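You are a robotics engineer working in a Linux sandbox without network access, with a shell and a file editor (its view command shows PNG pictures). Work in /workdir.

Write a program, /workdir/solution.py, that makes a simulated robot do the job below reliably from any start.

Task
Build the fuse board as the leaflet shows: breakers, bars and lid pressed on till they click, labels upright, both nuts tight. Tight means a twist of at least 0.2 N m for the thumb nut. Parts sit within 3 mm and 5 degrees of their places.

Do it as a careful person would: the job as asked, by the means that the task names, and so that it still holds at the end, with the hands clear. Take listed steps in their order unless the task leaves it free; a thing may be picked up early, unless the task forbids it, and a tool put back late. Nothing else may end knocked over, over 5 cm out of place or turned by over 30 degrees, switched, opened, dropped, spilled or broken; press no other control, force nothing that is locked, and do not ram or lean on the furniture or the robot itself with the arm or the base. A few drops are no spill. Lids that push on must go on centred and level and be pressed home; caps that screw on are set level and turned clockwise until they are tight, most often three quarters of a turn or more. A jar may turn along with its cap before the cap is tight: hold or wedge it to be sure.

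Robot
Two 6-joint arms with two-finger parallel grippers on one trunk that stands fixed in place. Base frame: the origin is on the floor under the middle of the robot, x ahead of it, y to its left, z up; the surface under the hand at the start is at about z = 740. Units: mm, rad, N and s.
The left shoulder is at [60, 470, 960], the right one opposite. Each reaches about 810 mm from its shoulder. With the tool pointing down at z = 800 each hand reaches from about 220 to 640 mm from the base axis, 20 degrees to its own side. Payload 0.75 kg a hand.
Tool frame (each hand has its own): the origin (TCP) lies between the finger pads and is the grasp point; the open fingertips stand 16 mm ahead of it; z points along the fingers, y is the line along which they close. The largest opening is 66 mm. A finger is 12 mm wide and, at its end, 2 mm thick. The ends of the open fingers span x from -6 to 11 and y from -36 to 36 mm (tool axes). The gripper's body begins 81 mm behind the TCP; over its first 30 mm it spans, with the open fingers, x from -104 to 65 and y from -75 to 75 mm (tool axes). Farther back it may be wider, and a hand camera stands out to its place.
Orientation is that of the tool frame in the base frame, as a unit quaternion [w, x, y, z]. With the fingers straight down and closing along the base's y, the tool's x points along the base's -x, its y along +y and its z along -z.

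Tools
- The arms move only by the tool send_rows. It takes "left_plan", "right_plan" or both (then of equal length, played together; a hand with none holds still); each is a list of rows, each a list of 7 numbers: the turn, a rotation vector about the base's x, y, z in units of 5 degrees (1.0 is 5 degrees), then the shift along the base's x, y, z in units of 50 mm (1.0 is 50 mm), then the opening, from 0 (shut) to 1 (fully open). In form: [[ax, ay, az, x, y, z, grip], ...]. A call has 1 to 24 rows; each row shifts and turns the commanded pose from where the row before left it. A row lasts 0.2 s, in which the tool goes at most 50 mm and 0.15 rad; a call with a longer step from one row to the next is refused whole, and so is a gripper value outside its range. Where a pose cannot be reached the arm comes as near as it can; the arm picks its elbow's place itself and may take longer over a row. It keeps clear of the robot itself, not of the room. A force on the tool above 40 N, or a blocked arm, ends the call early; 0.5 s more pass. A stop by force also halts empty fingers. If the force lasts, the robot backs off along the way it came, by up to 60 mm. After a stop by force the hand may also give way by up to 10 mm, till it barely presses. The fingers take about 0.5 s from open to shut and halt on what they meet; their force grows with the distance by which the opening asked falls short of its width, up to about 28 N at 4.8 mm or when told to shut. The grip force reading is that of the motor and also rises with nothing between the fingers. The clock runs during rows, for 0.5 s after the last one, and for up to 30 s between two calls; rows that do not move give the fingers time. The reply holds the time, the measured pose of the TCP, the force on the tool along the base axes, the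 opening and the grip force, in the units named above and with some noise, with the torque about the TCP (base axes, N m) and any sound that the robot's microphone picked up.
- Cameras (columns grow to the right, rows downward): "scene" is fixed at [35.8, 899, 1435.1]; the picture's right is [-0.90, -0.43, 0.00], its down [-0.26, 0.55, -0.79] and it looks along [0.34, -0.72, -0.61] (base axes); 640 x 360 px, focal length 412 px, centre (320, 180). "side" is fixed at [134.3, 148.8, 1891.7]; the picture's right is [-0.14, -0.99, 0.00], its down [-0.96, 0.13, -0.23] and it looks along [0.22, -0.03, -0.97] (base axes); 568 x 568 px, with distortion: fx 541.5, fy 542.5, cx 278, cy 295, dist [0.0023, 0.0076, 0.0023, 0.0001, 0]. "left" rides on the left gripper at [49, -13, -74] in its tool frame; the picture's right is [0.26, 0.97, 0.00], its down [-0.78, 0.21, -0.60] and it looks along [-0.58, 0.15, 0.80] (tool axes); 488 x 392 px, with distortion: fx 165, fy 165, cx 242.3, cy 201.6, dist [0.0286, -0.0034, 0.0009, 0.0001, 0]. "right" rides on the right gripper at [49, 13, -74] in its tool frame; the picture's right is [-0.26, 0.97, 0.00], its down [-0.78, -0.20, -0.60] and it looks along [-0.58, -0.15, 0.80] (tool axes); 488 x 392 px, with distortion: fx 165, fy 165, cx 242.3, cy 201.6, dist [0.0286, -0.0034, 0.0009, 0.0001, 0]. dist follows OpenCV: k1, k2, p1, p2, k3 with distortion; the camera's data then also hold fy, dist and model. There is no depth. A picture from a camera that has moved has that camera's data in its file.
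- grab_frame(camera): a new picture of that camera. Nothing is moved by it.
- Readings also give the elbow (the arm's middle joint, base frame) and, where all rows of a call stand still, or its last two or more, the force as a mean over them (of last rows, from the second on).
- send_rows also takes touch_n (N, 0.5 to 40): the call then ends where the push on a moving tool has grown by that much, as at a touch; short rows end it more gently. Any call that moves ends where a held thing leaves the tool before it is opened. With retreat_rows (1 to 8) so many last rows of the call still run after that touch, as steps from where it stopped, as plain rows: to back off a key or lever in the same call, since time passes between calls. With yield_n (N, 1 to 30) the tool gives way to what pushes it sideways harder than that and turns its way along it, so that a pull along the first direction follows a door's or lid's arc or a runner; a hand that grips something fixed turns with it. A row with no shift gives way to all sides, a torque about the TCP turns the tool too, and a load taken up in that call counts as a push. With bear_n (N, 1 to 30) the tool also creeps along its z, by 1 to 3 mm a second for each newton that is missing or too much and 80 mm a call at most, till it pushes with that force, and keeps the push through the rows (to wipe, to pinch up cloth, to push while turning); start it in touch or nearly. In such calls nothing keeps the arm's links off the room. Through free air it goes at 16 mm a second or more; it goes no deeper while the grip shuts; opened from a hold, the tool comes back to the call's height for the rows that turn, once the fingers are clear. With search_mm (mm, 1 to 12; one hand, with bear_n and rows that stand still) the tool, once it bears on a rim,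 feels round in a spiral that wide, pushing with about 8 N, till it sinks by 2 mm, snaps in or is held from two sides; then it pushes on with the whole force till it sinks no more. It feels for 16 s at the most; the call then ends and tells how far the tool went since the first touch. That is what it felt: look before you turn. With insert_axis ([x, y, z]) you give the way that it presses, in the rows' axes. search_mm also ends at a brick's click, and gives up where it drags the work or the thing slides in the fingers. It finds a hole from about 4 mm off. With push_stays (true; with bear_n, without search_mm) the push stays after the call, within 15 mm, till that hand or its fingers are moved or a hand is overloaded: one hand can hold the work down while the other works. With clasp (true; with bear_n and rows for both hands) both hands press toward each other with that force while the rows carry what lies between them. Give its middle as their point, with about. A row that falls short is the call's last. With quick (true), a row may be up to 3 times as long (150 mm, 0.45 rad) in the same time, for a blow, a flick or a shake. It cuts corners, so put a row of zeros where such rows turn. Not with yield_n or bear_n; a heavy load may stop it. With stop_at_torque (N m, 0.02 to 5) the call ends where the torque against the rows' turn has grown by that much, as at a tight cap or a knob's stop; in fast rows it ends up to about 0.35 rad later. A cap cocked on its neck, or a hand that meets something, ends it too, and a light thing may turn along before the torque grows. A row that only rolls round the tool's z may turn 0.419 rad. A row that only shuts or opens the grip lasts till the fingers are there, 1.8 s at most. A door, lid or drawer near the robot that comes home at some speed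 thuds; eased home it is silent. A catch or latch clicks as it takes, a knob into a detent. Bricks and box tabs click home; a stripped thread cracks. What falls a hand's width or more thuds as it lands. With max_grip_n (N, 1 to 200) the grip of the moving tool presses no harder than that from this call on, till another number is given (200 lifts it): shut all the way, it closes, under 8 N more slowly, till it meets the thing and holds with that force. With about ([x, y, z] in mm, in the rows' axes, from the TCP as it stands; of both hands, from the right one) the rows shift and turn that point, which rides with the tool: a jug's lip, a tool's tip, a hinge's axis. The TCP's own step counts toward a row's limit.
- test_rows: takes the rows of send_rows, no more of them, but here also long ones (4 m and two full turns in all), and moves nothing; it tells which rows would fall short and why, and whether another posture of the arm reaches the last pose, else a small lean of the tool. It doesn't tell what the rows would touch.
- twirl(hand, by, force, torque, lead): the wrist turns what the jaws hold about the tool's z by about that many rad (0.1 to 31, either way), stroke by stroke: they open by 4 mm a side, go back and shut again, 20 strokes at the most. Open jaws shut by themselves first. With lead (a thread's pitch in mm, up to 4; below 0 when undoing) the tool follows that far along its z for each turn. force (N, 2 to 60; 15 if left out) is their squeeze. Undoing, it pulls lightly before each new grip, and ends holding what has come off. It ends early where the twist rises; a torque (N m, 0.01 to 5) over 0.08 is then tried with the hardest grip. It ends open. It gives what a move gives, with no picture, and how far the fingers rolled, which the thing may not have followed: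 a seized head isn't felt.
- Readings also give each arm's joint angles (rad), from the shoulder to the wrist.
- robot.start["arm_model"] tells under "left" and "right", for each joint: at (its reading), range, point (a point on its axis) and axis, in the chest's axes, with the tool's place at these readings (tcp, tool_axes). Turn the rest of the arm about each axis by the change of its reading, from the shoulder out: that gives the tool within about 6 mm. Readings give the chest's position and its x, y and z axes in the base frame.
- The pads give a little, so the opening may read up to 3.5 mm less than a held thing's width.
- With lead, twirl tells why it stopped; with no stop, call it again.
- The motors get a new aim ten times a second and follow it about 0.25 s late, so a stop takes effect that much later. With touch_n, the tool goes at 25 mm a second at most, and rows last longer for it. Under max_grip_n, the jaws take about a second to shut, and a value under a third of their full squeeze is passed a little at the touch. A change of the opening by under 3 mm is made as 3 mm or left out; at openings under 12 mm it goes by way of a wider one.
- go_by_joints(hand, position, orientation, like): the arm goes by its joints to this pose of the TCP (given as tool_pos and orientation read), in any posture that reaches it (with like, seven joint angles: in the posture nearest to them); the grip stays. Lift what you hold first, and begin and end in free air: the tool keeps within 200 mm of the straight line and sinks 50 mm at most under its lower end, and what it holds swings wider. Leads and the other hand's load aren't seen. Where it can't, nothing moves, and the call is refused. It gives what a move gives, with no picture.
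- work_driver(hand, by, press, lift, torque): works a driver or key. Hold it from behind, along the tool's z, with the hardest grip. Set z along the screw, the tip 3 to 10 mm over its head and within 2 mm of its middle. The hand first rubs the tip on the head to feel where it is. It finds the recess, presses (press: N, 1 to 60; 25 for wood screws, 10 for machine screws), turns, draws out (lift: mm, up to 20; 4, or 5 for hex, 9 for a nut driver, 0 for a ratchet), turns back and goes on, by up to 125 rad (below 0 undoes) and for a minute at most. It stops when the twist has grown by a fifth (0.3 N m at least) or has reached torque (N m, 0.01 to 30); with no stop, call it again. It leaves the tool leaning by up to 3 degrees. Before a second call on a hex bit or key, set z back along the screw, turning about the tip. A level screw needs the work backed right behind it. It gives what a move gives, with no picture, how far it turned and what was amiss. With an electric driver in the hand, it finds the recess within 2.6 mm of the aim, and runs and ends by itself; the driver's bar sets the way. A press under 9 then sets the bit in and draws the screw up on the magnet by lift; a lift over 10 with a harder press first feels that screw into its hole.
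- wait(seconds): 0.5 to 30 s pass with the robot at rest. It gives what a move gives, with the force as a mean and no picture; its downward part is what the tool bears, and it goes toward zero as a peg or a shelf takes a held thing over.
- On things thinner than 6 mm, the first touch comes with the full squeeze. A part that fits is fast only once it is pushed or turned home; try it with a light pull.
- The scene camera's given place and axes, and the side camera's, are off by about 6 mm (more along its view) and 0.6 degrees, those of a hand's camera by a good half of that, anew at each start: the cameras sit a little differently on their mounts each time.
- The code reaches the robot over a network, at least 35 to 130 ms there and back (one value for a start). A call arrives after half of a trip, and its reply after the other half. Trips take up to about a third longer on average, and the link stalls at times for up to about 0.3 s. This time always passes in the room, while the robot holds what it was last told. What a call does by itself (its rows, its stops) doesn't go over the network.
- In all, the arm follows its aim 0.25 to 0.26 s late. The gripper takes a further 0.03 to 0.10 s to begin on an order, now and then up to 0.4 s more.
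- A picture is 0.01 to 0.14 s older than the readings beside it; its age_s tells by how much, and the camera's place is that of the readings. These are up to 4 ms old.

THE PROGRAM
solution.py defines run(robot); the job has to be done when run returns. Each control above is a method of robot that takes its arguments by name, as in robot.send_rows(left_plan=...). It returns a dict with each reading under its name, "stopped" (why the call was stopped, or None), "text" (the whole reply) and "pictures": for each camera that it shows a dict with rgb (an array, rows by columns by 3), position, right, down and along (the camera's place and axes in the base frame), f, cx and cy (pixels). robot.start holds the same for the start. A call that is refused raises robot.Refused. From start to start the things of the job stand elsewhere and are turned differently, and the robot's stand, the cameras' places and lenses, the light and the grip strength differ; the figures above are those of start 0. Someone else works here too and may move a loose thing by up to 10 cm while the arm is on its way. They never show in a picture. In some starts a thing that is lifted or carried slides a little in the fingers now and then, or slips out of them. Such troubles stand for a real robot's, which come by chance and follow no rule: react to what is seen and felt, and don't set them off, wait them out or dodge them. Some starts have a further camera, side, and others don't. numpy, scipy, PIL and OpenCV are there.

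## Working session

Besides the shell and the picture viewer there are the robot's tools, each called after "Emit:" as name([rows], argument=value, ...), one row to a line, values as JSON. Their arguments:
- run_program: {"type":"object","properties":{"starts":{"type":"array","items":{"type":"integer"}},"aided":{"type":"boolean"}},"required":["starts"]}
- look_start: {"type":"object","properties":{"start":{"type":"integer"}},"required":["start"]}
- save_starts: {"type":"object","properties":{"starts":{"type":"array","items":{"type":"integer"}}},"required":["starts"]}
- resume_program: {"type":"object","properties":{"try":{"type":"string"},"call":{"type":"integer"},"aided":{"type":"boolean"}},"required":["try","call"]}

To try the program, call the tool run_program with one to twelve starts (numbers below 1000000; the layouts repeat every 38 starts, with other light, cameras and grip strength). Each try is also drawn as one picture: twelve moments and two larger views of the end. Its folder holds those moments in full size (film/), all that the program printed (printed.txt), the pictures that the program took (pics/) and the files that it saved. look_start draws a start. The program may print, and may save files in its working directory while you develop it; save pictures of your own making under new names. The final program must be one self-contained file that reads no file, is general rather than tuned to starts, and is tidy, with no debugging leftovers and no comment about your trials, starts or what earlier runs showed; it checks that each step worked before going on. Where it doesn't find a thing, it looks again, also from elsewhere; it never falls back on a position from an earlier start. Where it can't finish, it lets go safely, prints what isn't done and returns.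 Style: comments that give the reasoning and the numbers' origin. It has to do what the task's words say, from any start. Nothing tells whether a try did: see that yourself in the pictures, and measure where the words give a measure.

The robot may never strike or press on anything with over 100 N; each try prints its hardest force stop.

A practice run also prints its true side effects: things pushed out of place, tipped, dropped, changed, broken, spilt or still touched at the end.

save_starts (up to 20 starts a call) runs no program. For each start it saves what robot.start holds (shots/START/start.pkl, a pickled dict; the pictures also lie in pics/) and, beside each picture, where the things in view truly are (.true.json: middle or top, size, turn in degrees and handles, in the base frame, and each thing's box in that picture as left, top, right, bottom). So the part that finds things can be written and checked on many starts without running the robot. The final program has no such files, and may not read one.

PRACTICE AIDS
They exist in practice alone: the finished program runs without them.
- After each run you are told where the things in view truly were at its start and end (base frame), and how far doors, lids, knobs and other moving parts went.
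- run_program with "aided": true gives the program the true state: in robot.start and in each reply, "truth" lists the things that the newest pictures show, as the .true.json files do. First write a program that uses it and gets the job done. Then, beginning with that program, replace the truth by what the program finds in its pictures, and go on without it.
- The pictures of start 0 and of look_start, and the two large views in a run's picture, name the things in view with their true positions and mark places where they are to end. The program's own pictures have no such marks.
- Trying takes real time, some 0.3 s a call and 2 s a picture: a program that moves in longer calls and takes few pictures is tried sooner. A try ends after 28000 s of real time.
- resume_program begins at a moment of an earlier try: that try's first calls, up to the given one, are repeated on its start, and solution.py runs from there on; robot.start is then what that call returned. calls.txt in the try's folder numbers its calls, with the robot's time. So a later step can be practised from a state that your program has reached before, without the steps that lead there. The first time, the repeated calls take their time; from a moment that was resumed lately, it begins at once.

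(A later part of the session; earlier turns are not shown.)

```bash
cd /workdir; sed -n 278,315p src/70_job.py; cat src/50_motion.py
```

```text
    def make_room(self, part, seat):
        """Moves a loose part that keeps the fingers from this one or from its seat, or else just the nearest."""
        T = part.T
        self.belief.loosen(part, spreads(2, 3))
        self.confirm(part, self.look(self.view_of(part.middle, dice.uniform(0, 7))))
        if part.local is None or norm(gap(T, nearest_alike(part.kind, part.T, T)) / spreads(4, 8)) > 1:
            raise Trouble(f'the {part.kind} is not where it was')
        planner, fit = Planner(self.scene, part), FITS[part.kind]
        seats = shifted(seat.T, Z * fit.loose) @ ways_round(part.kind)
        poses, rise = (planner.starts(), HOVER) if planner.can_hold(seats, fit.over) else (seats, fit.over)
        point, freeing = place(poses[0], part.shape.middle), []
        others = sorted((other for other in self.scene.loose if other is not part),
                        key=lambda other: other.shape.outside(place(inv(other.T), point)[None])[0])[:5]
        for other in others:
            T, other.local = other.local, None
            freeing += [other] * int(Planner(self.scene, part).can_hold(poses, rise))
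            other.local = T
        for other in freeing + others * (poses is not seats):
            with contextlib.suppress(Trouble):
                leg = Planner(self.scene, other).leg_aside(point)
                break
        else:
            raise Trouble(f'no hand can bring the {part.kind} to its seat')
        self.in_hand = leg.part
        try:
            arm, room = self.pick(leg)
            self.put(arm, leg.goal, room)
        finally:
            self.in_hand = part

    # ------------------------------------------------------------ seating

    def push(self, arm, T, forces=PUSHES):
        """Presses down at T, ever harder, till it clicks, the hand has slid past it or the arm can do no more."""
        self.touched(arm)
        for force in forces:
            height = (arm.tool.T - T)[2, 3]
            if self.clicked or height < -4 or arm.load > 33 or arm.aim[1] >= SHOULDER_END:


# ---------------------------------------------------------------- moving an arm

# A joint trails its command by this much (rad) for friction, whichever way it last went.
FRICTION = np.array([2.8, 21, 7, 2.6, 4, 3.9]) * 1e-3
# The joints' stiffness in N m / rad, from how the force reading grows as the command goes beyond a touch.
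STIFFNESS = np.array([50, 330, 280, 95, 46, 13])
# The shoulder's range ends just beyond this.
SHOULDER_END = 1.215


class Trouble(Exception):
    """Something went otherwise than planned; the step in hand is looked at afresh."""


class Stop(Trouble):
    """The robot has ended a move for the force or the torque that it felt."""


def eased(path, lengths):
    """Rows along a path whose legs take so many rows each at full speed. The first and last go at half speed."""
    way = np.r_[0, np.cumsum(lengths + 1e-9)]
    steps = np.ones(int(np.ceil(way[-1] + 0.9)))
    steps[[0, -1]] = 0.5
    marks = np.cumsum(steps) / steps.sum() * way[-1]
    return np.stack([np.interp(marks, way, column) for column in path.T], 1)


class Arm:
    """Drives one hand. The commands lead the wanted joint angles by what sag and friction will take off them."""

    def __init__(self, robot, scene, name):
        self.robot, self.scene, self.name = robot, scene, name
        self.hand, self.tool = scene.hands[name], scene.hands[name].tool
        self.way, self.bias, self.grip, self.clicks = np.zeros(6), np.zeros(6), 1.0, 0
        self.in_step, self.free = False, False
        self.note(robot.start)
        self.aim = self.tool.q + self.sag(self.tool.q)

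    def note(self, reply):
        # The tool's pose is read more finely than the joints are.
        rough = read_joints(reply, self.name)
        self.tool.q = np.clip(self.tool.solve(read_pose(reply, self.name)), rough - 0.02, rough + 0.02)
        self.reply, self.hand.opening = reply, reply[self.name + '_opening']
        self.clicks += bool(re.search('heard.*snap', reply['text']))

    def call(self, control, **arguments):
        try:
            self.note(getattr(self.robot, control)(**arguments))
        except self.robot.Refused as refusal:
            raise Trouble(f'{control} was refused: {refusal}')

    def sag(self, q):
        """What the arm's weight takes off each joint, as measured: in mrad, by levers in units of 100 mm."""
        T, axes, points = self.tool.chain(q)
        lever = lambda joint, point: np.cross(point - points[joint], -Z) @ axes[joint] / 100
        elbow, wrist, tip = points[2], points[3], T[:3, 3]
        return 1e-3 * np.array([0, -31.9 - 11 * lever(1, elbow) + 5.3 * lever(1, wrist), 11.8 - 5.8 * lever(2, wrist),
                                -4 * lever(3, tip), -0.5 - 3.1 * lever(4, tip), 1])

    def sync(self):
        """Rows only add to the command, which is unknown at the start and after a stop; this sets it outright."""
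        T = self.tool.chain(self.aim)[0]
        x, y, z, w = Rotation.from_matrix(T[:3, :3]).as_quat()
        self.call('go_by_joints', hand=self.name, position=T[:3, 3].tolist(), orientation=[w, x, y, z],
                  like=np.insert(self.aim, 2, 0).tolist())
        self.in_step = True

    def send(self, aims, grips=None, **options):
        """Plays commanded joint angles, one a row."""
        T = self.tool.chain(np.vstack([self.aim, aims]))[0]
        rows = np.c_[turn_of(T[1:, :3, :3] @ T[:-1, :3, :3].swapaxes(1, 2)) / (5 * DEG),
                     np.diff(T[:, :3, 3], axis=0) / 50, np.broadcast_to(self.grip if grips is None else grips, len(aims))]
        for first in range(0, len(rows), 24):
            part = rows[first:first + 24]
            quick = bool(norm(part[:, :3], axis=1).max() * 5 * DEG > 0.148)
            self.call('send_rows', **{self.name + '_plan': part.tolist()}, quick=quick, **options)
            self.aim, self.grip = aims[first + len(part) - 1], part[-1, 6]
            if self.reply['stopped'] or 'out of reach' in self.reply['text']:
                self.aim, self.in_step = self.tool.q, False
                why = self.reply['stopped'] or 'out of reach'
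                raise (Stop if re.search('force|torque', why) else Trouble)(f'the {self.name} arm fell short: {why}')

    def follow(self, path, speed=42, rest=1, grip=None, force=0, touch=False, **options):
        """Takes the joints along a path of readings, at speed mm a row. Unless the hand may touch something, it
        learns from where they come to rest."""
        start, path = self.tool.q, np.vstack([self.tool.q, path])
        T = self.tool.chain(path)[0]
        turns = norm(turn_of(T[1:, :3, :3] @ T[:-1, :3, :3].swapaxes(1, 2)), axis=1)
        shifts, tilts = (norm(np.diff(T[:, :3, k], axis=0), axis=1) for k in (3, 2))
        # Turns count as so many mm a rad. The light last joint may go fastest.
        lengths = shifts, 350 * tilts, 165 * turns, np.abs(np.diff(path, axis=0) * (260, 260, 260, 200, 200, 150)).max(1)
        wanted = eased(path, np.max(lengths, 0) / speed)
        # What the last command had beyond the model is kept in the joints that go on the same way.
        aims, way, lead = [], self.way, self.aim - start - self.sag(start) - self.bias - FRICTION * self.way
        lead, self.free = np.clip(lead, -0.008, 0.008) * self.free, False
        for q, step in zip(wanted, np.diff(wanted, axis=0, prepend=[start])):
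            self.way = np.clip(self.way + step / 0.001, -1, 1)
            lead = lead * np.where(np.abs(step) > 0.0005, 0.8, 1) * (np.abs(self.way + way) > 0.5)
            aims.append(q + self.sag(q) + self.bias + FRICTION * self.way + lead + self.strain(q, force))
        self.send(self.within_limits(np.array(aims + aims[-1:] * rest)), grip, **options)
        self.free = self.in_step and not touch
        if self.free:
            gone = np.minimum(np.abs(self.tool.q - start) / 0.004, 1) * np.abs(self.way)
            self.bias += 0.1 * gone * np.clip(wanted[-1] + lead - self.tool.q, -0.006, 0.006) - 0.01 * self.bias

    def within_limits(self, aims):
        """Halves rows that would go further than a row may: 50 mm, and 0.45 rad if it is quick."""
        aims[:, 1] = np.minimum(aims[:, 1], SHOULDER_END)
        for _ in range(5):
            T = self.tool.chain(np.vstack([self.aim, aims]))[0]
            steps = np.array([gap(a, b) for a, b in zip(T, T[1:])])
            long = np.flatnonzero((norm(steps[:, :3], axis=1) > 49.5) | (norm(steps[:, 3:], axis=1) > 0.44))
            if not len(long):
                return aims
            aims = np.insert(aims, long, (np.vstack([self.aim, aims])[long] + aims[long]) / 2, 0)
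        raise Trouble(f'the {self.name} arm has no smooth way there')

    def straight(self, A, B):
        """Joint readings along the straight way from one true pose to another."""
        step = gap(A, B)
        count = int(max(norm(step[:3]) / 6, norm(step[3:]) / 0.04)) + 1
        return self.tool.joints(nudged(A, np.outer(np.arange(1, count + 1) / count, step)))

    def reaches(self, T):
        return self.tool.margin(self.tool.joints(T)) > -0.12

    def line(self, *stops, speed=20, **options):
        path = np.vstack([self.straight(A, B) for A, B in zip([self.tool.T, *stops], stops)])
        if not self.reaches(stops[-1]) or np.abs(np.diff(path, axis=0)).max(initial=0) > 1:
            raise Trouble(f'the {self.name} arm can not reach there')
        self.follow(path, speed, **options)

    def outline(self):
        """Balls round the open hand and what it holds, in the tool's frame."""
        held = self.hand.held
        if held is None:
            return balls_at(OPEN), RADII
        skin = place(held.local, held.shape.skin)
        return np.vstack([balls_at(self.hand.opening), skin]), np.r_[RADII, np.zeros(len(skin), int)]

    def above(self, T, room, least, way=Z):
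        """The first pose over T, by least mm or more, with room all round; or the last that the arm reaches."""
        heights = np.arange(0, 160, 5)
        poses, (points, radii) = shifted(T, np.outer(heights, way)), self.outline()
        enough = (room.headroom(place(poses, points), radii, 10) > 5) & (heights >= least)
        beyond = self.tool.margin(self.tool.joints(poses[1:])) < -0.06
        return poses[(enough | np.r_[beyond, True]).argmax()]

    def travel(self, T, sky, opening=None):
        """Goes straight up, across by the joints, and straight down to T. The shoulder lifts it over what is high."""
        if not self.reaches(T):
            raise Trouble(f'the {self.name} arm can not reach there')
        if not self.in_step:
            self.line(self.above(self.tool.T, sky, 0))
            self.sync()
        start, (points, radii) = self.tool.T, self.outline()
        ends = np.array([self.above(start, sky, 0), self.above(T, sky, 0)])
        way, lifts = np.linspace(*self.tool.joints(ends), 25), np.outer(np.arange(0, 0.5, 0.025), np.eye(6)[1])
        poses = self.tool.at(way[:, None] - lifts).reshape(-1, 4, 4)
        needed = lifts[np.minimum(sky.headroom(place(poses, points), radii, 10), 3).reshape(25, -1).argmax(1)]
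        needed = (needed - 0.03 * np.abs(np.arange(25) - np.arange(25)[:, None])[..., None]).max(1)
        way[1:-1] -= needed[1:-1]
        self.follow(np.vstack([self.straight(start, ends[0]), way, self.straight(ends[1], T)]),
                    34 if self.hand.held else 44, grip=None if opening is None else opening / OPEN)
        # Friction alone seldom leaves the hand this far off: the command may not be what it is thought to be.
        if norm(gap(self.tool.T, T)[:3]) > 6:
            self.bias /= 2
            with contextlib.suppress(Trouble):
                self.sync()

    def strain(self, q, force):
        """By how much the commands must lead the joints for the pads to push down so hard."""
        T, axes, points = self.tool.chain(q)
        return dot(np.array(axes), np.cross(place(T, PADS) - points, -Z * force)) / 1000 / STIFFNESS

    def press(self, T, force, rows=3, rest=1):
        """Pushes straight down at pose T. A command that merely lay lower would also push sideways, and slide."""
        q, self.free = self.tool.joints(T), False
        self.way = np.clip((self.tool.joints(shifted(T, -Z * 3)) - q) / 0.001, -1, 1) * (force > 0)
        aim = q + self.sag(q) + self.bias + FRICTION * self.way + self.strain(q, force)
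        self.send(self.within_limits(np.vstack([np.linspace(self.aim, aim, rows + 1)[1:]] + [aim] * rest)))

    def twist(self, poses, speed, torque):
        """Turns the hand through poses while it presses down a little. Tells whether it got to the end."""
        try:
            self.follow(self.tool.joints(poses), speed, force=4, touch=True, stop_at_torque=torque)
        except Stop as stop:
            if 'torque' not in str(stop):
                raise
            return False
        self.press(self.tool.T, 0, rows=1, rest=0)
        return True

    @property
    def load(self):
        return norm(self.reply[self.name + '_contact_force'])

    def jaws(self, opening):
        self.send(np.tile(self.aim, (2, 1)), min(opening / OPEN, 1))

    def look(self):
        picture = self.robot.grab_frame(camera=self.name)['pictures'][self.name]
        return self.scene.see(self.hand, picture)
```

```bash
cd /workdir; cat src/60_plan.py src/48_room.py
```

```text
# ---------------------------------------------------------------- planning

BAR_HOLDS = ([(Y, 55.5, (x, 0, 22), abs(x) / 4) for x in (0, 2.5, -2.5)]
             + [(X, 14, (0, y, 21), 0.5 + abs(y) / 7) for y in (0, 20, -20)]
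             + [(Z, 33.4, (x, 0, 16.7), 2) for x in (2.5, -2.5)])
# Where a part may be held: the line along which the jaws close, its width there, the middle of the pads, and a
# cost. Holds beside the middle keep the fingertips off the mat where a thin part lies flat.
HOLDS = {
    **{kind: [(X, 44.2, (0, y, 58.5), 0.6 * (y != 0)) for y in (0, 3 * slots, -3 * slots)]
       + [(Y, 18 * slots - 1.5, (0, 0, 56), 1)]
       + [(Z, 47.3, (x, y, 23.6), 3) for x in (33, -33) for y in (3 * slots, -3 * slots)] for kind, (slots, _) in MODULES.items()},
    'neutral': BAR_HOLDS, 'earth': BAR_HOLDS,
    'grommet': [(X, 12.6, (0, 0, z), 0) for z in (13.5, 9)]
    + [(axis, width, (x, 0, 11.2), 0.5) for axis, width in ((Y, 28.5), (Z, 22.4)) for x in (2.5, -2.5)],
    'sleeve': [(X, 15.8, (0, y, z), abs(y) / 4) for y in (0, 2.5, -2.5) for z in (10, 30)] + [(Z, 39.8, (0, 0, 19.9), 4)],
    'nut': [(X, 25.3, (0, 0, z), 0) for z in (5.5, 10.5)] + [(Z, NUT_HEIGHT, (0, 0, 8), 4)],
    # The comb's teeth leave room for a finger only at the ends of its spine, or between two of them.
    'comb': [(X, 9.8, (0, y, 24), 3) for y in (75.5, -75.5)] + [(Y, 7.2, (13, y, 25.2), 0) for y in (9, -9)]
    + [(Z, 23.8, (2, 0, 11.9), 2)],
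    'cover': [(X, 8.4, (x, 0, 43), 0) for x in (FIN_X, -FIN_X)],
    'lid': [(X, 57.3, (0, y, 14), abs(y) / 10) for y in (0, 25, -25, 50, -50)],
}
ROUND = 'sleeve', 'nut'
# The ways in which a part may be put down between two legs, if more than upright.
SET_DOWN = {'grommet': UPRIGHT + ON_END + ON_SIDE + ON_BACK, 'neutral': UPRIGHT + ON_END, 'earth': UPRIGHT + ON_END,
            'sleeve': UPRIGHT * 3 + ON_SIDE[:1], **{kind: UPRIGHT + ON_SIDE for kind in MODULES}}
# A leg is one pick and one place. Costs are in the same units: risk and time, by judgement.
LEG_COST, CRAMP_COSTS = 8, np.array([np.inf, 7, 3, 1, 0])
HOVER, NUT_OPENING = 40, 36
# Square grasps are tried first, then those that are askew by these degrees as well.
SKEWS = (), (8, 15), (8, 15, 22, 28)
DOWN = np.diag([-1., 1, -1])
ATTITUDES = np.array([rot(spin(2, towards * DEG) @ X * lean * DEG) @ spin(2, yaw * DEG) @ DOWN
                      for lean in range(0, 64, 7) for towards in range(0, 360, 15) for yaw in range(0, 360, 30)])


def overturned(kind):
    """The turn that stands a part on its head in the same place."""
    middle = SHAPES[kind].middle
    return pose(p=middle) @ pose(rot(X * np.pi)) @ pose(p=-middle)


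def spins(kind):
    """Turns of a round part, which make no difference to it. Half a turn will do: the jaws are alike."""
    return pose(spin(2, np.arange(0, 180, 15) * DEG if kind in ROUND else np.zeros(1)))


def ways_round(kind):
    """The ways round in which a part fits its seat. Labels, levers and the comb's teeth leave only one."""
    return np.vstack([spins(kind)] + [[HALF_TURN]] * (kind in ('grommet', 'neutral', 'earth', 'blank', 'cover', 'lid')))


def nearest_alike(kind, T, other):
    """Of the poses in which a part is just as it is at T, the one that is least turned from another."""
    if kind not in ROUND:
        return min(T @ ways_round(kind), key=lambda T: norm(gap(T, other)[3:]))
    T = T if T[:3, 2] @ other[:3, 2] > 0 else T @ overturned(kind)
    R = T[:3, :3].T @ other[:3, :3]
    return T @ pose(spin(2, np.arctan2(R[1, 0] - R[0, 1], R[0, 0] + R[1, 1])))


@functools.cache
def grasps_of(kind, skews):
    """The poses of the tool in a part's frame at which only the pads meet the part, with width and cost.
    Jaws that close askew by a few degrees still hold by friction, and each degree adds 3 mm to the reach."""
    found, angles, shape = [], np.arange(0, 360, 7.5) * DEG, SHAPES[kind]
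    tilts = [(0, 1)] + list(itertools.product(np.outer(skews, (1, -1)).ravel(), (1, 2)))
    for (axis, width, point, cost), sense, (skew, about) in itertools.product(HOLDS[kind], (1, -1), tilts):
        across, tilt = np.roll(axis, 1), rot(np.roll(axis, about) * skew * DEG)
        R = tilt @ rot(np.outer(angles, axis)) @ np.c_[np.cross(sense * axis, across), sense * axis, across]
        # The pads, 10 mm wide, meet the part's corners, or their edges meet its faces. Friction holds to 30 degrees.
        cornerwise, edgewise = np.ptp(shape.hull @ tilt @ axis), width / np.cos(skew * DEG) + 0.18 * abs(skew)
        if skew and edgewise < cornerwise and abs(skew) + np.arctan(10 / width) / DEG > 30:
            continue
        width = min(cornerwise, edgewise)
        poses = pose(R, point - R @ PADS)
        points = place(poses, balls_at(min(width + PLAY, OPEN)))
        clear = (shape.outside(points.reshape(-1, 3)).reshape(len(poses), -1) > RADII + 0.3).all(1)
        found += [(T, width, cost + (skew / 7) ** 2) for T in poses[clear & (width < OPEN - 4)]]
    return tuple(np.array(column) for column in zip(*found))


# A hand takes a part, which lies at start, in a grasp and brings it to goal: its seat, if the leg is the last.
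Leg = collections.namedtuple('Leg', 'cost hand part start grasp width goal last')


class Planner:
    """Weighs poses of the hands among all things but one part, and finds that part's way to its seat."""

    def __init__(self, scene, part=None):
        self.scene, self.part, self.names = scene, part, list(scene.hands)
        self.room = Room([thing for thing in scene.things if thing is not part] + scene.hazards)

    def effort(self, T, widths, rise, pushing):
        """The cost for either hand of being at poses T, of coming there from rise mm above, and of pushing there."""
        slack, weak = np.stack([hand.tool.slack(T, rise) for hand in self.scene.hands.values()], 1)
        leeway, some = np.zeros(len(T), int), np.flatnonzero(slack.max(0) > 0)
        leeway[some] = self.room.leeway(T[some], np.minimum(np.broadcast_to(widths, len(T))[some] + PLAY, OPEN))
        # Best are fingers that point down, jaws that close level and a camera that looks down on the work.
        bearing = 6 * (1 + T[:, 2, 2]) + 6 * T[:, 2, 1] ** 2 + 2 * (1 + T[:, 2, :3] @ (-0.6, 0, 0.8))
        posture = 3 * np.exp(-np.abs(slack) / 0.08) + pushing * weak
        return np.where(slack > 0, bearing + CRAMP_COSTS[leeway] + posture, np.inf)

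    def costs(self, poses, grasps, widths, rise=HOVER, pushing=0):
        """The effort by hand, pose of the part and grasp."""
        flat = poses.reshape(-1, 4, 4)
        down, skew = (flat[:, 2, :3] @ grasps[:, :3, k].T for k in (2, 1))
        i, j = np.nonzero((down < -0.25) & (np.abs(skew) < 0.75))
        costs = np.full((2, len(flat), len(grasps)), np.inf, np.float32)
        costs[:, i, j] = self.effort(flat[i] @ grasps[j], widths[j], rise, pushing)
        return costs.reshape(2, *poses.shape[:-2], len(grasps))

    def spots(self, count):
        """Random poses of the part on bare mat, most of them where both arms reach, and the cost of each."""
        shape, tries = self.part.shape, 12 * count
        R = spin(2, dice.uniform(0, 7, tries)) @ dice.choice(SET_DOWN.get(self.part.kind, UPRIGHT), tries)
        shoulders = place(self.scene.base.T, SHOULDER * (1, 0, 1))
        middles = np.c_[dice.triangular(MAT[0][0], MAT[0][0], MAT[0][1], tries),
                        shoulders[1] + dice.laplace(0, 150, tries)]
        poses = pose(R, np.c_[middles - (R @ shape.middle)[:, :2], -(R @ shape.hull.T)[:, 2].min(1)])
        points = place(poses, np.vstack([shape.hull, shape.spots[::2]])) * (1, 1, 0)
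        on_mat = (SHAPES['mat'].outside(points.reshape(-1, 3) - 4 * Z).reshape(tries, -1) < -3.9).all(1)
        some = np.flatnonzero(on_mat & (self.room.headroom(points, 0, 8) >= 0))[:count]
        return poses[some], 1.0 * (self.room.headroom(points[some], 0, 18) < 0)

    def starts(self):
        """The part's pose, in all turns that are the same to it. One of them has a round part's x level."""
        T, kind = self.part.T, self.part.kind
        if kind not in ROUND:
            return T[None]
        T = T @ pose(spin(2, np.arctan2(-T[2, 0], T[2, 1])))
        return np.vstack([T @ spins(kind), T @ overturned(kind) @ spins(kind)])

    def grasps(self, skews):
        """The part's grasps with their widths, and their costs by hand: more for those like one that failed."""
        grasps, widths, charges = grasps_of(self.part.kind, skews)
        charges = np.tile(charges, (2, 1))
        for name, failed in self.part.failed:
            charges[self.names.index(name)] += 3 * ((grasps[:, :3, :3] * failed[:3, :3]).sum((1, 2)) > 2.85)
        return grasps, widths, charges

    def first_leg(self, seat, rise, pushing, skews, count=500):
        """The first leg of the cheapest way to a seat, by up to three places on the mat."""
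        kind, (grasps, widths, charges) = self.part.kind, self.grasps(skews)
        starts, seats = self.starts(), seat @ ways_round(kind)
        picking, seating = self.costs(starts, grasps, widths), self.costs(seats, grasps, widths, rise, pushing)
        # By hand and grasp: the cost of the rest of the way once the part is held so, and where it goes next.
        direct = seating.min(1)
        onward, via, opening = direct, None, picking.min(1) + charges + LEG_COST
        if (opening + direct).min() > opening.min() + direct.min() + LEG_COST + 2:
            spots, crowding = self.spots(count // 4 if kind in ROUND else count)
            spots = spots[:, None] @ spins(kind)
            there = self.costs(spots, grasps, widths)
            for _ in range(3 * (len(spots) > 0)):
                beyond = (there + (charges + LEG_COST + onward)[:, None, None]).min((0, 2, 3)) + crowding
                via = (there + beyond[:, None, None]).reshape(2, -1, len(grasps))
                onward = np.minimum(direct, via.min(1))
        h, g = np.unravel_index((opening + onward).argmin(), direct.shape)
        last = direct[h, g] <= onward[h, g]
        goal = seats[seating[h, :, g].argmin()] if last else spots.reshape(-1, 4, 4)[via[h, :, g].argmin()]
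        return Leg((opening + onward)[h, g], self.names[h], self.part, starts[picking[h, :, g].argmin()],
                   grasps[g], widths[g], goal, last)

    def any_spot(self, grasps, widths, so_far, shunned, height=0):
        """The best hand, grasp and spot for putting the part down, away from a point. so_far is by hand and grasp."""
        spots, crowding = self.spots(400)
        spots = shifted(spots, Z * height)
        crowding += np.maximum(130 - norm(place(spots, self.part.shape.middle) - shunned, axis=1), 0) / 5
        total = self.costs(spots, grasps, widths) + crowding[:, None] + so_far[:, None]
        if not np.isfinite(total).any():
            raise Trouble(f'there is no place to put the {self.part.kind} down')
        h, s, g = np.unravel_index(total.argmin(), total.shape)
        return h, g, spots[s]

    def leg_aside(self, shunned):
        grasps, widths, charges = self.grasps(SKEWS[1])
        starts = self.starts()
        picking = self.costs(starts, grasps, widths)
        h, g, spot = self.any_spot(grasps, widths, picking.min(1) + charges, shunned)
        return Leg(0, self.names[h], self.part, starts[picking[h, :, g].argmin()], grasps[g], widths[g], spot, False)

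    def can_hold(self, poses, rise):
        """Whether a hand can hold the part at one of some poses."""
        return np.isfinite(self.costs(poses, *self.grasps(SKEWS[-1])[:2], rise)).any()

    def pointing(self, point, tip, opening, charge, rise=0, pushing=0):
        """The best hand and pose for having the tool's point tip at a point. charge adds to the attitudes' costs."""
        T = pose(ATTITUDES, point - ATTITUDES @ tip)
        total = self.effort(T, opening - PLAY, rise, pushing) + charge
        if not np.isfinite(total).any():
            raise Trouble(f'no hand reaches {np.round(point)}')
        h, k = np.unravel_index(total.argmin(), total.shape)
        return self.names[h], T[k]

    def strokes(self, seat):
        """The hand and the row of poses, clockwise about a nut's seat, that give the longest stroke. It is best to
        stand on the nut's axis and only roll; where that is out of reach, the hand leans and swings on a cone."""
        leans = np.array([0, 15, -15, 22, -22, 30, -30, 37, -37, 45, -45])
        R = spin(1, leans * DEG) @ DOWN
        grasps = pose(R, Z * 11.5 - R @ (PADS * Z))
        # Two laps, so that no stroke is cut in two where the angles begin anew.
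        nuts = seat @ pose(spin(2, -np.arange(0, 720, 5) * DEG))
        costs = self.costs(nuts, grasps, np.full(len(grasps), NUT_OPENING - PLAY))
        best = 0, None, None
        for h, g in np.ndindex(2, len(grasps)):
            q = self.scene.hands[self.names[h]].tool.joints(nuts @ grasps[g])
            smooth = np.r_[True, np.abs(np.diff(q, axis=0)).max(1) < 0.3]
            fine = np.r_[False, (costs[h, :, g] < 9) & smooth, False]
            for first, end in np.flatnonzero(np.diff(fine)).reshape(-1, 2):
                length = min(end - first, 34 if g else 56)
                worth = length / (4 + costs[h, first:end, g].mean())
                if worth > best[0] and length > 5:
                    first += (end - first - length) // 2
                    best = worth, self.names[h], nuts[first:first + length] @ grasps[g]
        if not best[0]:
            raise Trouble('no hand can turn the nut')
        return best[1:]


# ---------------------------------------------------------------- room for the hand

def gripper_balls():
    """Balls that fill the gripper: middle in the tool's frame, radius, and the finger (1, -1) that carries it."""
    finger = [(17, 14.5, -48, 11), (10, 16, -70, 12), (-10, 16, -70, 12)]
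    for z in (15.5, 12, 8, 3, -3, -10, -18, -26, -35, -45, -55):
        back, front, inner, outer = (np.interp(-z, (-15.75, 35, 57), ends) for ends in
                                     ((-2.35, -20.7, -28.5), (7.55, 17.8, 18), (0, 5, 6.5), (1.4, 23.1, 24)))
        r = min(int((15.75 - z) / 12), 4)
        finger += [(x, y, z, r) for x in np.linspace(back + r, front - r, int((front - back) / (6 + 2 * r)) + 2)
                   for y in (inner + r, outer - r)]
    rail = [(x, y, -96, 15) for x in (-10, 10) for y in range(-60, 61, 20)]
    camera = [ball for side in (1, -1) for ball in ((54, 14 * side, -82, 17), (32, 10 * side, -95, 15))]
    # Across from the camera a box of 42 x 42 x 23 mm stands out on a bracket, tilted by 25 degrees.
    body = [(-87.4 - 0.9 * a, y, -115 + 0.42 * a, 14) for a in (-13, 0, 13) for y in (-13, 0, 13)]
    body += [(-50, 0, -140, 20), (0, 0, -140, 38), (0, 0, -200, 45)]
    balls = np.array([(x, side * y, z, r, side) for x, y, z, r in finger for side in (1, -1)]
                     + [(*ball, 0) for ball in rail + camera + body], np.float32)
    return balls[:, :3], balls[:, 3].astype(np.int32), balls[:, 4]


BALLS, RADII, CARRIERS = gripper_balls()
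# The jaws open by at least this much more than what they hold: twice the error of a move on either side.
PLAY = 6
# The room that a hand may have to spare, in steps.
SPARES = 0, 2, 4, 7


def balls_at(opening):
    return BALLS + np.multiply.outer(np.multiply.outer(opening, CARRIERS / 2), Y).astype(np.float32)


class Room(Relief):
    """A relief with copies in which all things have grown sideways by 0 to 60 mm."""

    def __init__(self, things):
        super().__init__(things)
        self.grown = np.empty((61, *self.map.shape), np.uint8)
        self.grown[0] = np.clip(self.map + 10.5, 0, 255)
        for k in range(60):
            # Crosses and squares by turns add up to an octagon.
            kernel = cv2.getStructuringElement(cv2.MORPH_RECT if k % 2 else cv2.MORPH_CROSS, (3, 3))
            self.grown[k + 1] = cv2.dilate(self.grown[k], kernel)

    def headroom(self, points, radii, spare):
        """How far the lowest of some balls is above whatever is under it or within spare mm of that."""
        return (points[..., 2] - radii + 10 - self.grown[(radii + spare, *self.cells(points))]).min(-1)

    def leeway(self, T, openings):
        """For hands at many poses: how many of the steps of spare room each has. None means that it collides."""
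        steps = np.zeros(len(T), int)
        for first in range(0, len(T), 1000):
            some = np.arange(first, min(first + 1000, len(T)))
            points = place(T[some].astype(np.float32), balls_at(openings[some]))
            for spare in SPARES:
                free = self.headroom(points, RADII, spare) > 0.3
                some, points = some[free], points[free]
                steps[some] += 1
        return steps
```

```bash
cd /workdir; cat src/45_scene.py src/40_arm.py src/25_parts.py
```

```text
# ---------------------------------------------------------------- the scene

def first_gain(picture):
    """A guess at the gains that take out a camera's colour cast: the palest things in view are white."""
    pixels = np.asarray(picture['rgb'], float)[::3, ::3].reshape(-1, 3)
    pale = pixels.min(1)
    return RGB[COLOUR['white']] / np.median(pixels[pale >= np.percentile(pale, 96)], 0)


class Hand:
    """What is known of one hand: its pose, the place of its camera, its opening and what it holds."""

    def __init__(self, name, scene, start):
        self.name, self.tool = name, Tool(1 if name == 'right' else -1, scene.base)
        self.mount = Frame(inv(read_pose(start, name)) @ camera_pose(start['pictures'][name]), self.tool)
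        self.opening, self.held, self.gain, self.pictures, self.seen_at = OPEN, None, None, 0, np.zeros(6)
        # The joints read 1 to 3 degrees off; the camera sits some 3 mm and 0.3 degrees off its drawn place.
        scene.belief.admit(self.tool, np.repeat([2 * DEG, WANDER], 6))
        scene.belief.admit(self.mount, spreads((3, 2, 4), 0.35))

    def fingers(self):
        """Both blades, then the coarser parts of the gripper, which only serve to mask what they hide."""
        sides = [(side, pose(p=Y * side * self.opening / 2)) for side in (1, -1)]
        return ([Thing(('blade', side), T, self.tool, plain=False) for side, T in sides]
                + [Thing(('knuckle', side), T, self.tool, plain=False) for side, T in sides]
                + [Thing('palm', np.eye(4), self.tool, plain=False)])


class Part(Thing):
    """A part of the board. Its pose is None while it isn't found. It remembers the grasps that failed on it,
    a nut how often it has been turned round on its stud, and a grommet how often it was found upside down."""

    def __init__(self, kind):
        super().__init__(kind)
        self.seat, self.last, self.failed, self.turns, self.upsets = None, None, [], None, 0

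    def lose(self):
        self.last, self.local = self.last if self.local is None else self.middle, None


class Scene:
    """All things in the mat's frame, whose origin lies under the middle of the housing."""

    def __init__(self, start):
        self.belief, self.bench = Belief(), Frame(np.eye(4))
        # The housing stands within the left arm's reach, on a level table whose top is at z = 740.
        self.base = Frame(pose(p=(-560, -90, -748)))
        self.belief.admit(self.base, spreads((45, 65, 3), (0.1, 0.1, 0.5)))
        self.mat, self.table, self.housing = (Thing(k, np.eye(4), self.bench) for k in ('mat', 'table', 'housing'))
        self.belief.admit(self.housing, spreads((1, 1, 0.1), (0.02, 0.02, 0.2)))
        self.belief.admit(self.table, spreads(0.01, 0.001))
        self.fixed, self.parts = [self.mat, self.table, self.housing], [Part(kind) for kind, _ in SEATS]
        # The leaflet stands behind the housing. It is only kept clear of, as is the robot's own trunk.
        self.hazards = [Thing('leaflet', pose(p=(165, -25, 0)), self.bench), Thing('trunk', np.eye(4), self.base)]
        self.hands, self.surveyed = {name: Hand(name, self, start) for name in ('left', 'right')}, False

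    @property
    def things(self):
        return self.fixed + [part for part in self.parts if part.local is not None]

    @property
    def loose(self):
        return [part for part in self.parts if part.local is not None and part.parent is self.bench]

    @property
    def lost(self):
        return [part for part in self.parts if part.local is None]

    @property
    def built(self):
        return self.fixed + [part for part in self.parts if part.seat is not None]

    def share(self, edges):
        """How much of the edges of what is built was found; where little of them shows, it counts as a half."""
        shown, matched = sum(edges.agreement(thing) for thing in self.built)
        return (matched + 40) / (shown + 80)

    # Three reasons for a picture to fit badly. Each adds to the doubt and returns the things to seek as one.

    def arm_misjudged(self, hand):
        self.belief.loosen(hand.tool, np.repeat([0.7 * DEG, 0], 6))
        self.belief.loosen(hand.mount, spreads(0.5, 0.1))
        self.belief.loosen(self.base, spreads((4, 4, 1), (0.03, 0.03, 0.2)))
        return self.built

    def mat_slid(self, hand):
        self.belief.loosen(hand.tool, np.repeat([0, 0.003], 6))
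        self.belief.loosen(self.housing, spreads((1, 1, 0), (0, 0, 0.4)))
        for frame in self.base, self.table:
            self.belief.loosen(frame, spreads((10, 10, 0), (0, 0, 1.5)), np.zeros(3))
        return [thing for thing in self.built if thing is not self.table]

    def housing_slid(self, hand):
        self.belief.loosen(hand.tool, np.repeat([0, 0.003], 6))
        self.belief.loosen(self.housing, spreads((8, 8, 1), (0.7, 0.5, 4)))
        return [thing for thing in self.built if thing not in (self.mat, self.table)]

    def register(self, view, sought):
        """Finds things that move as one in a picture, while they are still much in doubt. Tells how well."""
        belief, found = self.belief, []
        before = belief.memory()
        for attempt in range(4 if self.surveyed else 12):
            belief.recall(before)
            # The cover passes for the housing in a blurred picture, so the search starts from several places.
            if attempt:
                belief.apply(dice.multivariate_normal(belief.moved, belief.P, check_valid='ignore'))
            for step in (0.8, 0.25):
                belief.seek(view, self.things, sought, step)
            found.append((self.share(belief.fit([view], self.things, self.built, 4)[0]), belief.memory()))
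            if found[-1][0] > 0.56:
                break
        share, after = max(found, key=lambda entry: entry[0])
        belief.recall(after if share > 0.42 else before)
        return share

    def see(self, hand, picture):
        """Corrects the hand and all things that its picture shows. Returns the edges that were sought.
        The camera's place is reckoned from the tool's reading, by which the arm is also steered."""
        belief, tool = self.belief, hand.tool
        kept = 0.9 * np.exp(-norm(tool.q - hand.seen_at) / 0.5)
        belief.fade(tool, np.repeat([1, kept], 6), WANDER)
        tool.wander, hand.seen_at = tool.wander * kept, tool.q
        view = View(picture, hand.mount, first_gain(picture) if hand.gain is None else hand.gain, hand.fingers())
        sought = self.things
        if hand.pictures == 0:
            belief.seek(view, [], view.riders[:2], 1.2)
            belief.fit([view], [], view.riders[:2], 3)
        if hand.pictures < 4 and hand.held is None:
            sought += view.riders[:2]
        if belief.doubt(hand.mount, self.bench, place(view.T, Z * 200)) > 6:
            self.register(view, self.built)
        before = belief.memory()
        edges = belief.fit([view], self.things, sought)[0]
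        share, after = self.share(edges), belief.memory()
        # With all in place, half of the edges or more are found; in the first pictures, from afar, fewer.
        if share < (0.45 if self.surveyed else 0.3):
            for reason in (self.mat_slid, self.housing_slid) if self.surveyed else (self.arm_misjudged,):
                belief.recall(before)
                if self.register(view, reason(hand)) > share + 0.13:
                    edges = belief.fit([view], self.things, sought)[0]
                    break
            else:
                belief.recall(after)
        if hand.pictures < 4:
            hand.gain = self.true_gain(view)
            view.balance(hand.gain)
        if hand.pictures < 2:
            # The first pictures are taken from afar, where a wrong edge is easily matched.
            self.arm_misjudged(hand)
        hand.pictures += 1
        return edges

    def true_gain(self, view):
        """The gains that give the mat its known colour, averaged with those of the pictures before."""
        grid, _, colour, tones = view.render(self.things, 8)
        mat = colour == COLOUR['mat']
        if mat.sum() < 100:
            return view.gain
        return np.sqrt(view.gain * np.median(tones[mat] / (view.read(grid, view.raw)[mat] + 0.5), 0))
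# ---------------------------------------------------------------- the arms

# Links (mm) as robot.start["arm_model"] gives them: the elbow is 300 along and 60 off the upper arm.
SHOULDER, ELBOW, FOREARM, HAND = np.array([60, 470, 960.]), np.array([60, 0, 300.]), 300, 199.7
TOOL_AXES = np.array([[0, 0, 1.], [0, 1, 0], [-1, 0, 0]])
# The joints' ranges less a margin. The elbow is straight at 0.2 rad and the wrist at 0, where neither steers.
LOWEST = np.array([-1.2, -1.6, 0.42, -2.2, 0.22, -2.95])
HIGHEST = np.array([1.9, 1.19, 2.75, 2.2, 2.1, 2.95])
OPEN = 66
# The middle of what the pads hold, in the tool's frame: near the fingertips, which meet first.
PADS, FINGERTIP = np.array([2, 0, 10.]), np.array([2.6, 0, 15.75])
# Beyond its lasting offset, a joint lies about this far (rad) off its reading: an encoder's step.
WANDER = 0.0015


def spin(axis, angle):
    """Matrices of turns about x, y or z (0, 1, 2)."""
    R = np.zeros(np.shape(angle) + (3, 3))
    a, b = (axis + 1) % 3, (axis + 2) % 3
    R[..., axis, axis] = 1
    R[..., a, a] = R[..., b, b] = np.cos(angle)
    R[..., b, a] = np.sin(angle)
    R[..., a, b] = -R[..., b, a]
    return R


class Tool(Frame):
    """The true pose of a hand. Each joint lies off its reading by a lasting offset and by a smaller part, its
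    wander, which changes as the arm moves; the pictures correct both."""

    def __init__(self, side, base):
        self.side, self.parent = side, base
        self.shoulder = SHOULDER * (1, -side, 1)
        self.q, self.offset, self.wander = np.zeros((3, 6))
        self.known = None, None

    def chain(self, q):
        """The tool's pose in the base frame at joint angles q, the joints' axes and a point on each."""
        s, q = self.side, np.moveaxis(q, -1, 0)
        swivel = spin(2, s * q[0])
        upper = swivel @ spin(1, q[1])
        fore = upper @ spin(1, q[2] - np.pi / 2)
        rolled = fore @ spin(0, s * q[3])
        hand = rolled @ spin(1, q[4])
        elbow = self.shoulder + upper @ ELBOW
        wrist = elbow + fore[..., 0] * FOREARM
        T = pose(hand @ spin(0, s * q[5]) @ TOOL_AXES, wrist + hand[..., 0] * HAND)
        axes = s * swivel[..., 2], swivel[..., 1], swivel[..., 1], s * fore[..., 0], rolled[..., 1], s * hand[..., 0]
        return T, axes, (self.shoulder, self.shoulder, elbow, wrist, wrist, wrist)

    def solve(self, T):
        """Joint angles, elbow up, for poses in the base frame. Out of reach the elbow comes out straight."""
        s, upper = self.side, norm(ELBOW)
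        wrist = T[..., :3, 3] - HAND * T[..., :3, 2] - self.shoulder
        far, yaw = norm(wrist, axis=-1), np.arctan2(wrist[..., 1], wrist[..., 0])
        rise = np.arcsin(wrist[..., 2] / far)
        near_angle = np.arccos(np.clip((upper ** 2 + far ** 2 - FOREARM ** 2) / (2 * upper * far), -1, 1))
        far_angle = np.arccos(np.clip((FOREARM ** 2 + far ** 2 - upper ** 2) / (2 * FOREARM * far), -1, 1))
        lean, pitch = np.pi / 2 - rise - near_angle - np.arctan2(ELBOW[0], ELBOW[2]), far_angle - rise
        M = (spin(2, yaw) @ spin(1, pitch)).swapaxes(-1, -2) @ T[..., :3, :3] @ TOOL_AXES.T
        return np.stack([s * yaw, lean, pitch + np.pi / 2 - lean, s * np.arctan2(M[..., 1, 0], -M[..., 2, 0]),
                         np.arccos(np.clip(M[..., 0, 0], -1, 1)), s * np.arctan2(M[..., 0, 1], M[..., 0, 2])], -1)

    @property
    def local(self):
        q = self.q + self.offset + self.wander
        if self.known[0] != q.tobytes():
            self.known = q.tobytes(), self.chain(q)
        return self.known[1][0]

    def correct(self, step):
        self.offset, self.wander = self.offset + step[:6], self.wander + step[6:]

    @property
    def mean(self):
        return self.offset, self.wander

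    @mean.setter
    def mean(self, value):
        self.offset, self.wander = value

    def twists(self):
        _, axes, points = self.chain(self.q + self.offset + self.wander)
        axes = np.array(axes) @ self.parent.T[:3, :3].T
        return np.tile(np.c_[np.cross(place(self.parent.T, np.array(points)), axes), axes].T, 2)

    def at(self, q):
        """Where the hand truly is when its joints read q."""
        return self.parent.T @ self.chain(q + self.offset + self.wander)[0]

    def joints(self, T):
        """What the joints must read for the hand to be truly at T."""
        return self.solve(inv(self.parent.T) @ T) - self.offset - self.wander

    def margin(self, q):
        """How far, in rad, readings q are from the nearest limit; below zero they are beyond it."""
        true = q + self.offset + self.wander
        # A nearly straight wrist has to roll far for a small move, so its margin counts half.
        return np.minimum((np.minimum(q, true) - LOWEST) * (1, 1, 1, 1, 0.5, 1), HIGHEST - q).min(-1)

    def slack(self, T, rise=0):
        """The margin at many poses and straight above them, where it may be a little less; and a cost for pushing
        there. The commands for a push lie further out, where a stretched elbow or shoulder has no range left."""
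        wrists = T[:, :3, 3] - HAND * T[:, :3, 2] - place(self.parent.T, self.shoulder)
        (slack, weak), near = np.full((2, len(T)), -1.0), norm(wrists, axis=1) < norm(ELBOW) + FOREARM + 10
        low, high = self.joints(T[near]), self.joints(shifted(T[near], Z * rise))
        slack[near] = np.minimum(self.margin(low), self.margin(high) + 0.05) - (np.abs(high - low).max(1) > 1.2)
        weak[near] = 12 * np.maximum(1.05 - low[:, 2], 0) + 40 * np.maximum(low[:, 1] - 1.12, 0)
        return slack, weak


def read_pose(reply, name):
    w, x, y, z = reply[name + '_orientation']
    return pose(Rotation.from_quat([x, y, z, w]).as_matrix(), reply[name + '_tool_pos'])


def read_joints(reply, name):
    """The six joints that move; the third of the seven readings is a dummy."""
    return np.delete(np.array(reply[name + '_joint angles'], float), 2)
# ---------------------------------------------------------------- the things of the job
# All places are given in the housing's frame: its origin is in the middle of the housing's underside, on the
# mat; x points away from the robot, y to its left. A part's own frame is that of its seat, with the origin in
# the middle of its underside. The sizes (mm) were measured by fitting these shapes to hand camera pictures.

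FLOOR, WALL_TOP, SILL, BOSS_TOP, STUD_TOP = 4, 28, 8, 20, 73
STUDS, NOTCHES, SOCKETS = (122, -122), (70, 0, -70), (48, -48)
NOTCH_X, SOCKET_X, TROUGH_X, TROUGH_FLOOR = -85.3, 63.7, -50.4, 29
MAT = (-232, 106.6), (-404, 463), (-8, 0)
TABLE = (-271, 420), (-566, 640), (-38, -8)
NOSE_TOP, COVER_TOP, FIN_X, NUT_HEIGHT = 67.3, 34.4, 54.8, 16


def both(span):
    return span, (-span[1], -span[0])


def fence(xs, ys, zs, thick, colour):
    """Four walls whose outsides span xs and ys."""
    return [box((xs[0], xs[0] + thick), ys, zs, colour), box((xs[1] - thick, xs[1]), ys, zs, colour),
            box(xs, (ys[0], ys[0] + thick), zs, colour), box(xs, (ys[1] - thick, ys[1]), zs, colour)]


def housing_pieces():
    front, ends = (-87, -83.7), [140] + [y + side for y in NOTCHES for side in (11.6, -11.6)] + [-140]
    trough = (TROUGH_X - 8.6, TROUGH_X + 8.6), (-85.7, 85.7)
    pieces = [box(174, 280, (0, FLOOR), 'white'), box((83.7, 87), 280, (0, WALL_TOP), 'white'),
              box(front, 280, (0, SILL), 'white'), box(35.6, 180.8, (FLOOR, 11.4), 'steel'),
              box(*trough, (FLOOR, TROUGH_FLOOR), 'white'), *fence(*trough, (TROUGH_FLOOR, 37.3), 2.5, 'white')]
    pieces += [box(front, ends[k:k + 2], (0, WALL_TOP), 'white') for k in (0, 2, 4, 6)]
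    pieces += [box(174, ys, (0, WALL_TOP), 'white') for ys in both((136.7, 140))]
    pieces += [box(39.2, ys, (FLOOR, 21.2), 'black') for ys in both((90.4, 97.6))]
    for y in STUDS:
        pieces += [rod(0, y, 18, (FLOOR, BOSS_TOP), 'white'), rod(0, y, 6, (BOSS_TOP, STUD_TOP), 'white')]
    for y, colour in zip(SOCKETS, ('blue', 'green')):
        pieces += fence((SOCKET_X - 10, SOCKET_X + 10), (y - 31, y + 31), (FLOOR, 12.8), 2, colour)
    return pieces


def module_pieces(slots, colour):
    """A module for the rail, whose slots are 18 mm apart. Its label is on the far side, its lever on the near."""
    width = 18 * slots - 1.5
    pieces = [box(80.7, width, (7.4, 47.3), 'white'), box(44.2, width, (47.3, NOSE_TOP), colour)]
    pieces += [box(xs, width, (0, 7.4), 'white') for xs in both((18.3, 40.35))]
    if colour != 'grey':
        pieces += [box((-13.4, -6.4), width - 4, (NOSE_TOP, 75.7), 'black'),
                   box((7.9, 18.3), width - 0.3, (NOSE_TOP, NOSE_TOP + 0.1), 'white', solid=False)]
    return pieces


def bar_pieces(colour):
    return ([box(14, 55.3, (0, 26.8), colour), box(8.6, 53, (26.8, 33.4), 'brass')]
            + [rod(0, 10.3 * k, 5.9, (34.2, 34.3), 'white', solid=False) for k in range(-2, 3)])


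def cover_pieces():
    plate = (COVER_TOP - 2.5, COVER_TOP)
    pieces = [box(174, ys, plate, 'white') for ys in both((90.3, 139.8))]
    pieces += [box(xs, 279.6, plate, 'white') for xs in both((23.3, 87))]
    pieces += fence((-87, 87), (-139.8, 139.8), (0, COVER_TOP), 3, 'white')
    pieces += fence((-25.8, 25.8), (-92.8, 92.8), (COVER_TOP, 39.5), 2.5, 'white')
    pieces += [box(xs, 61.7, (COVER_TOP, 47.6), 'white') for xs in both((FIN_X - 4.2, FIN_X + 4.2))]
    return pieces + [rod(0, y, 7.4, (COVER_TOP - 1, COVER_TOP + 0.1), 'hole', solid=False) for y in STUDS]


def comb_pieces():
    copper = (22.6, 23.8)
    return ([box(9.8, 163, (0, 22.6), 'white'), box(8, 161, copper, 'copper')]
            + [box((4, 21.1), (y - 3.6, y + 3.6), copper, 'copper') for y in range(-63, 64, 18)])


def leaflet_pieces():
    """Room, in steps, for an A3 card that leans back by 30 degrees; the origin is in the middle of its foot."""
    return [box((10 * k, 200), 480, (0, 17 * (k + 1)), 'white') for k in range(15)]


def finger_pieces(side):
    """A finger in the tool's frame, with y counted from its pad."""
    def slab(*levels):
        return np.array([(x, side * y, z) for xs, ys, z in levels for x in xs for y in ys], float), 'black', True
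    waist = (-20.7, 17.8), (5, 23.1), -35
    return ([slab(((-2.35, 7.55), (0, 1.4), 15.75), waist)],
            [slab(waist, ((-28.5, 18), (6.5, 24), -57)), box(41, (7 * side, 24.5 * side), (-85, -56), 'black'),
             rod(17, -48, 22, (3.5 * side, 25.5 * side), 'black', axis=1)])


MODULES = {'main': (2, 'red'), 'trip': (2, 'yellow'), 'orange': (1, 'orange'), 'blue': (1, 'blue'),
           'green': (1, 'green'), 'blank': (1, 'grey')}
SHAPES = {
    'housing': Shape(housing_pieces(), 3.5), 'leaflet': Shape(leaflet_pieces(), 100),
    'mat': Shape([box(*MAT, 'mat')], 8), 'table': Shape([box(*TABLE, 'wood')], 10),
    **{kind: Shape(module_pieces(*sort), 2) for kind, sort in MODULES.items()},
    'neutral': Shape(bar_pieces('blue'), 2), 'earth': Shape(bar_pieces('green'), 2),
    'grommet': Shape([box(xs, 28.5, (0, 22.4), 'black') for xs in both((2.4, 6.3))]
                     + [box(4.8, 22, (3, 22.4), 'black')], 1.5),
    'sleeve': Shape([rod(0, 0, 15.8, (0, 39.8), 'black'), rod(0, 0, 9.3, (-0.1, 39.9), 'hole', solid=False)], 1.5),
    'nut': Shape([rod(0, 0, 25.3, (0, NUT_HEIGHT), 'mirror'),
                  rod(0, 0, 25.1, (-0.1, NUT_HEIGHT + 0.1), 'brass', solid=False),
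                  rod(0, 0, 5.6, (-0.2, NUT_HEIGHT + 0.2), 'hole', solid=False)], 1.5),
    'comb': Shape(comb_pieces(), 2.5), 'cover': Shape(cover_pieces(), 4),
    'lid': Shape([box(57.3, 191.2, (0, 24), 'smoke')], 4),
    # The robot keeps its hands some 25 mm off its trunk, whose top is at z = 833.
    'trunk': Shape([box((-300, 208), 1240, (0, 862), 'black')], 200),
    'clutter': Shape([box(1000, 1500, (0, 90), 'black')], 200),
    'palm': Shape([box(46, 150, (-111, -81), 'black')], 20),
    **{('blade', side): Shape(finger_pieces(side)[0], 2) for side in (1, -1)},
    **{('knuckle', side): Shape(finger_pieces(side)[1], 20) for side in (1, -1)},
}


def slot(first, slots=1):
    """The seat of a module on the rail, whose slots are counted from the left."""
    return pose(p=(0, 81 - 18 * (first - 1) - 9 * (slots - 1), FLOOR))


# The leaflet's steps in their order: each part with its seat.
SEATS = [*[('grommet', pose(p=(NOTCH_X, y, SILL - 3))) for y in NOTCHES],
         *[(kind, pose(p=(SOCKET_X, y, FLOOR))) for kind, y in zip(('neutral', 'earth'), SOCKETS)],
         ('main', slot(1, 2)), ('trip', slot(3, 2)), ('orange', slot(5)), ('blue', slot(6)), ('blue', slot(7)),
         ('green', slot(8)), ('green', slot(9)), ('blank', slot(10)), ('comb', pose(p=(TROUGH_X, 0, TROUGH_FLOOR))),
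         *[('sleeve', pose(p=(0, y, BOSS_TOP))) for y in STUDS], ('cover', pose(p=(0, 0, WALL_TOP))),
         *[('nut', pose(p=(0, y, WALL_TOP + COVER_TOP))) for y in STUDS], ('lid', pose(p=(0, 0, WALL_TOP + COVER_TOP)))]
```

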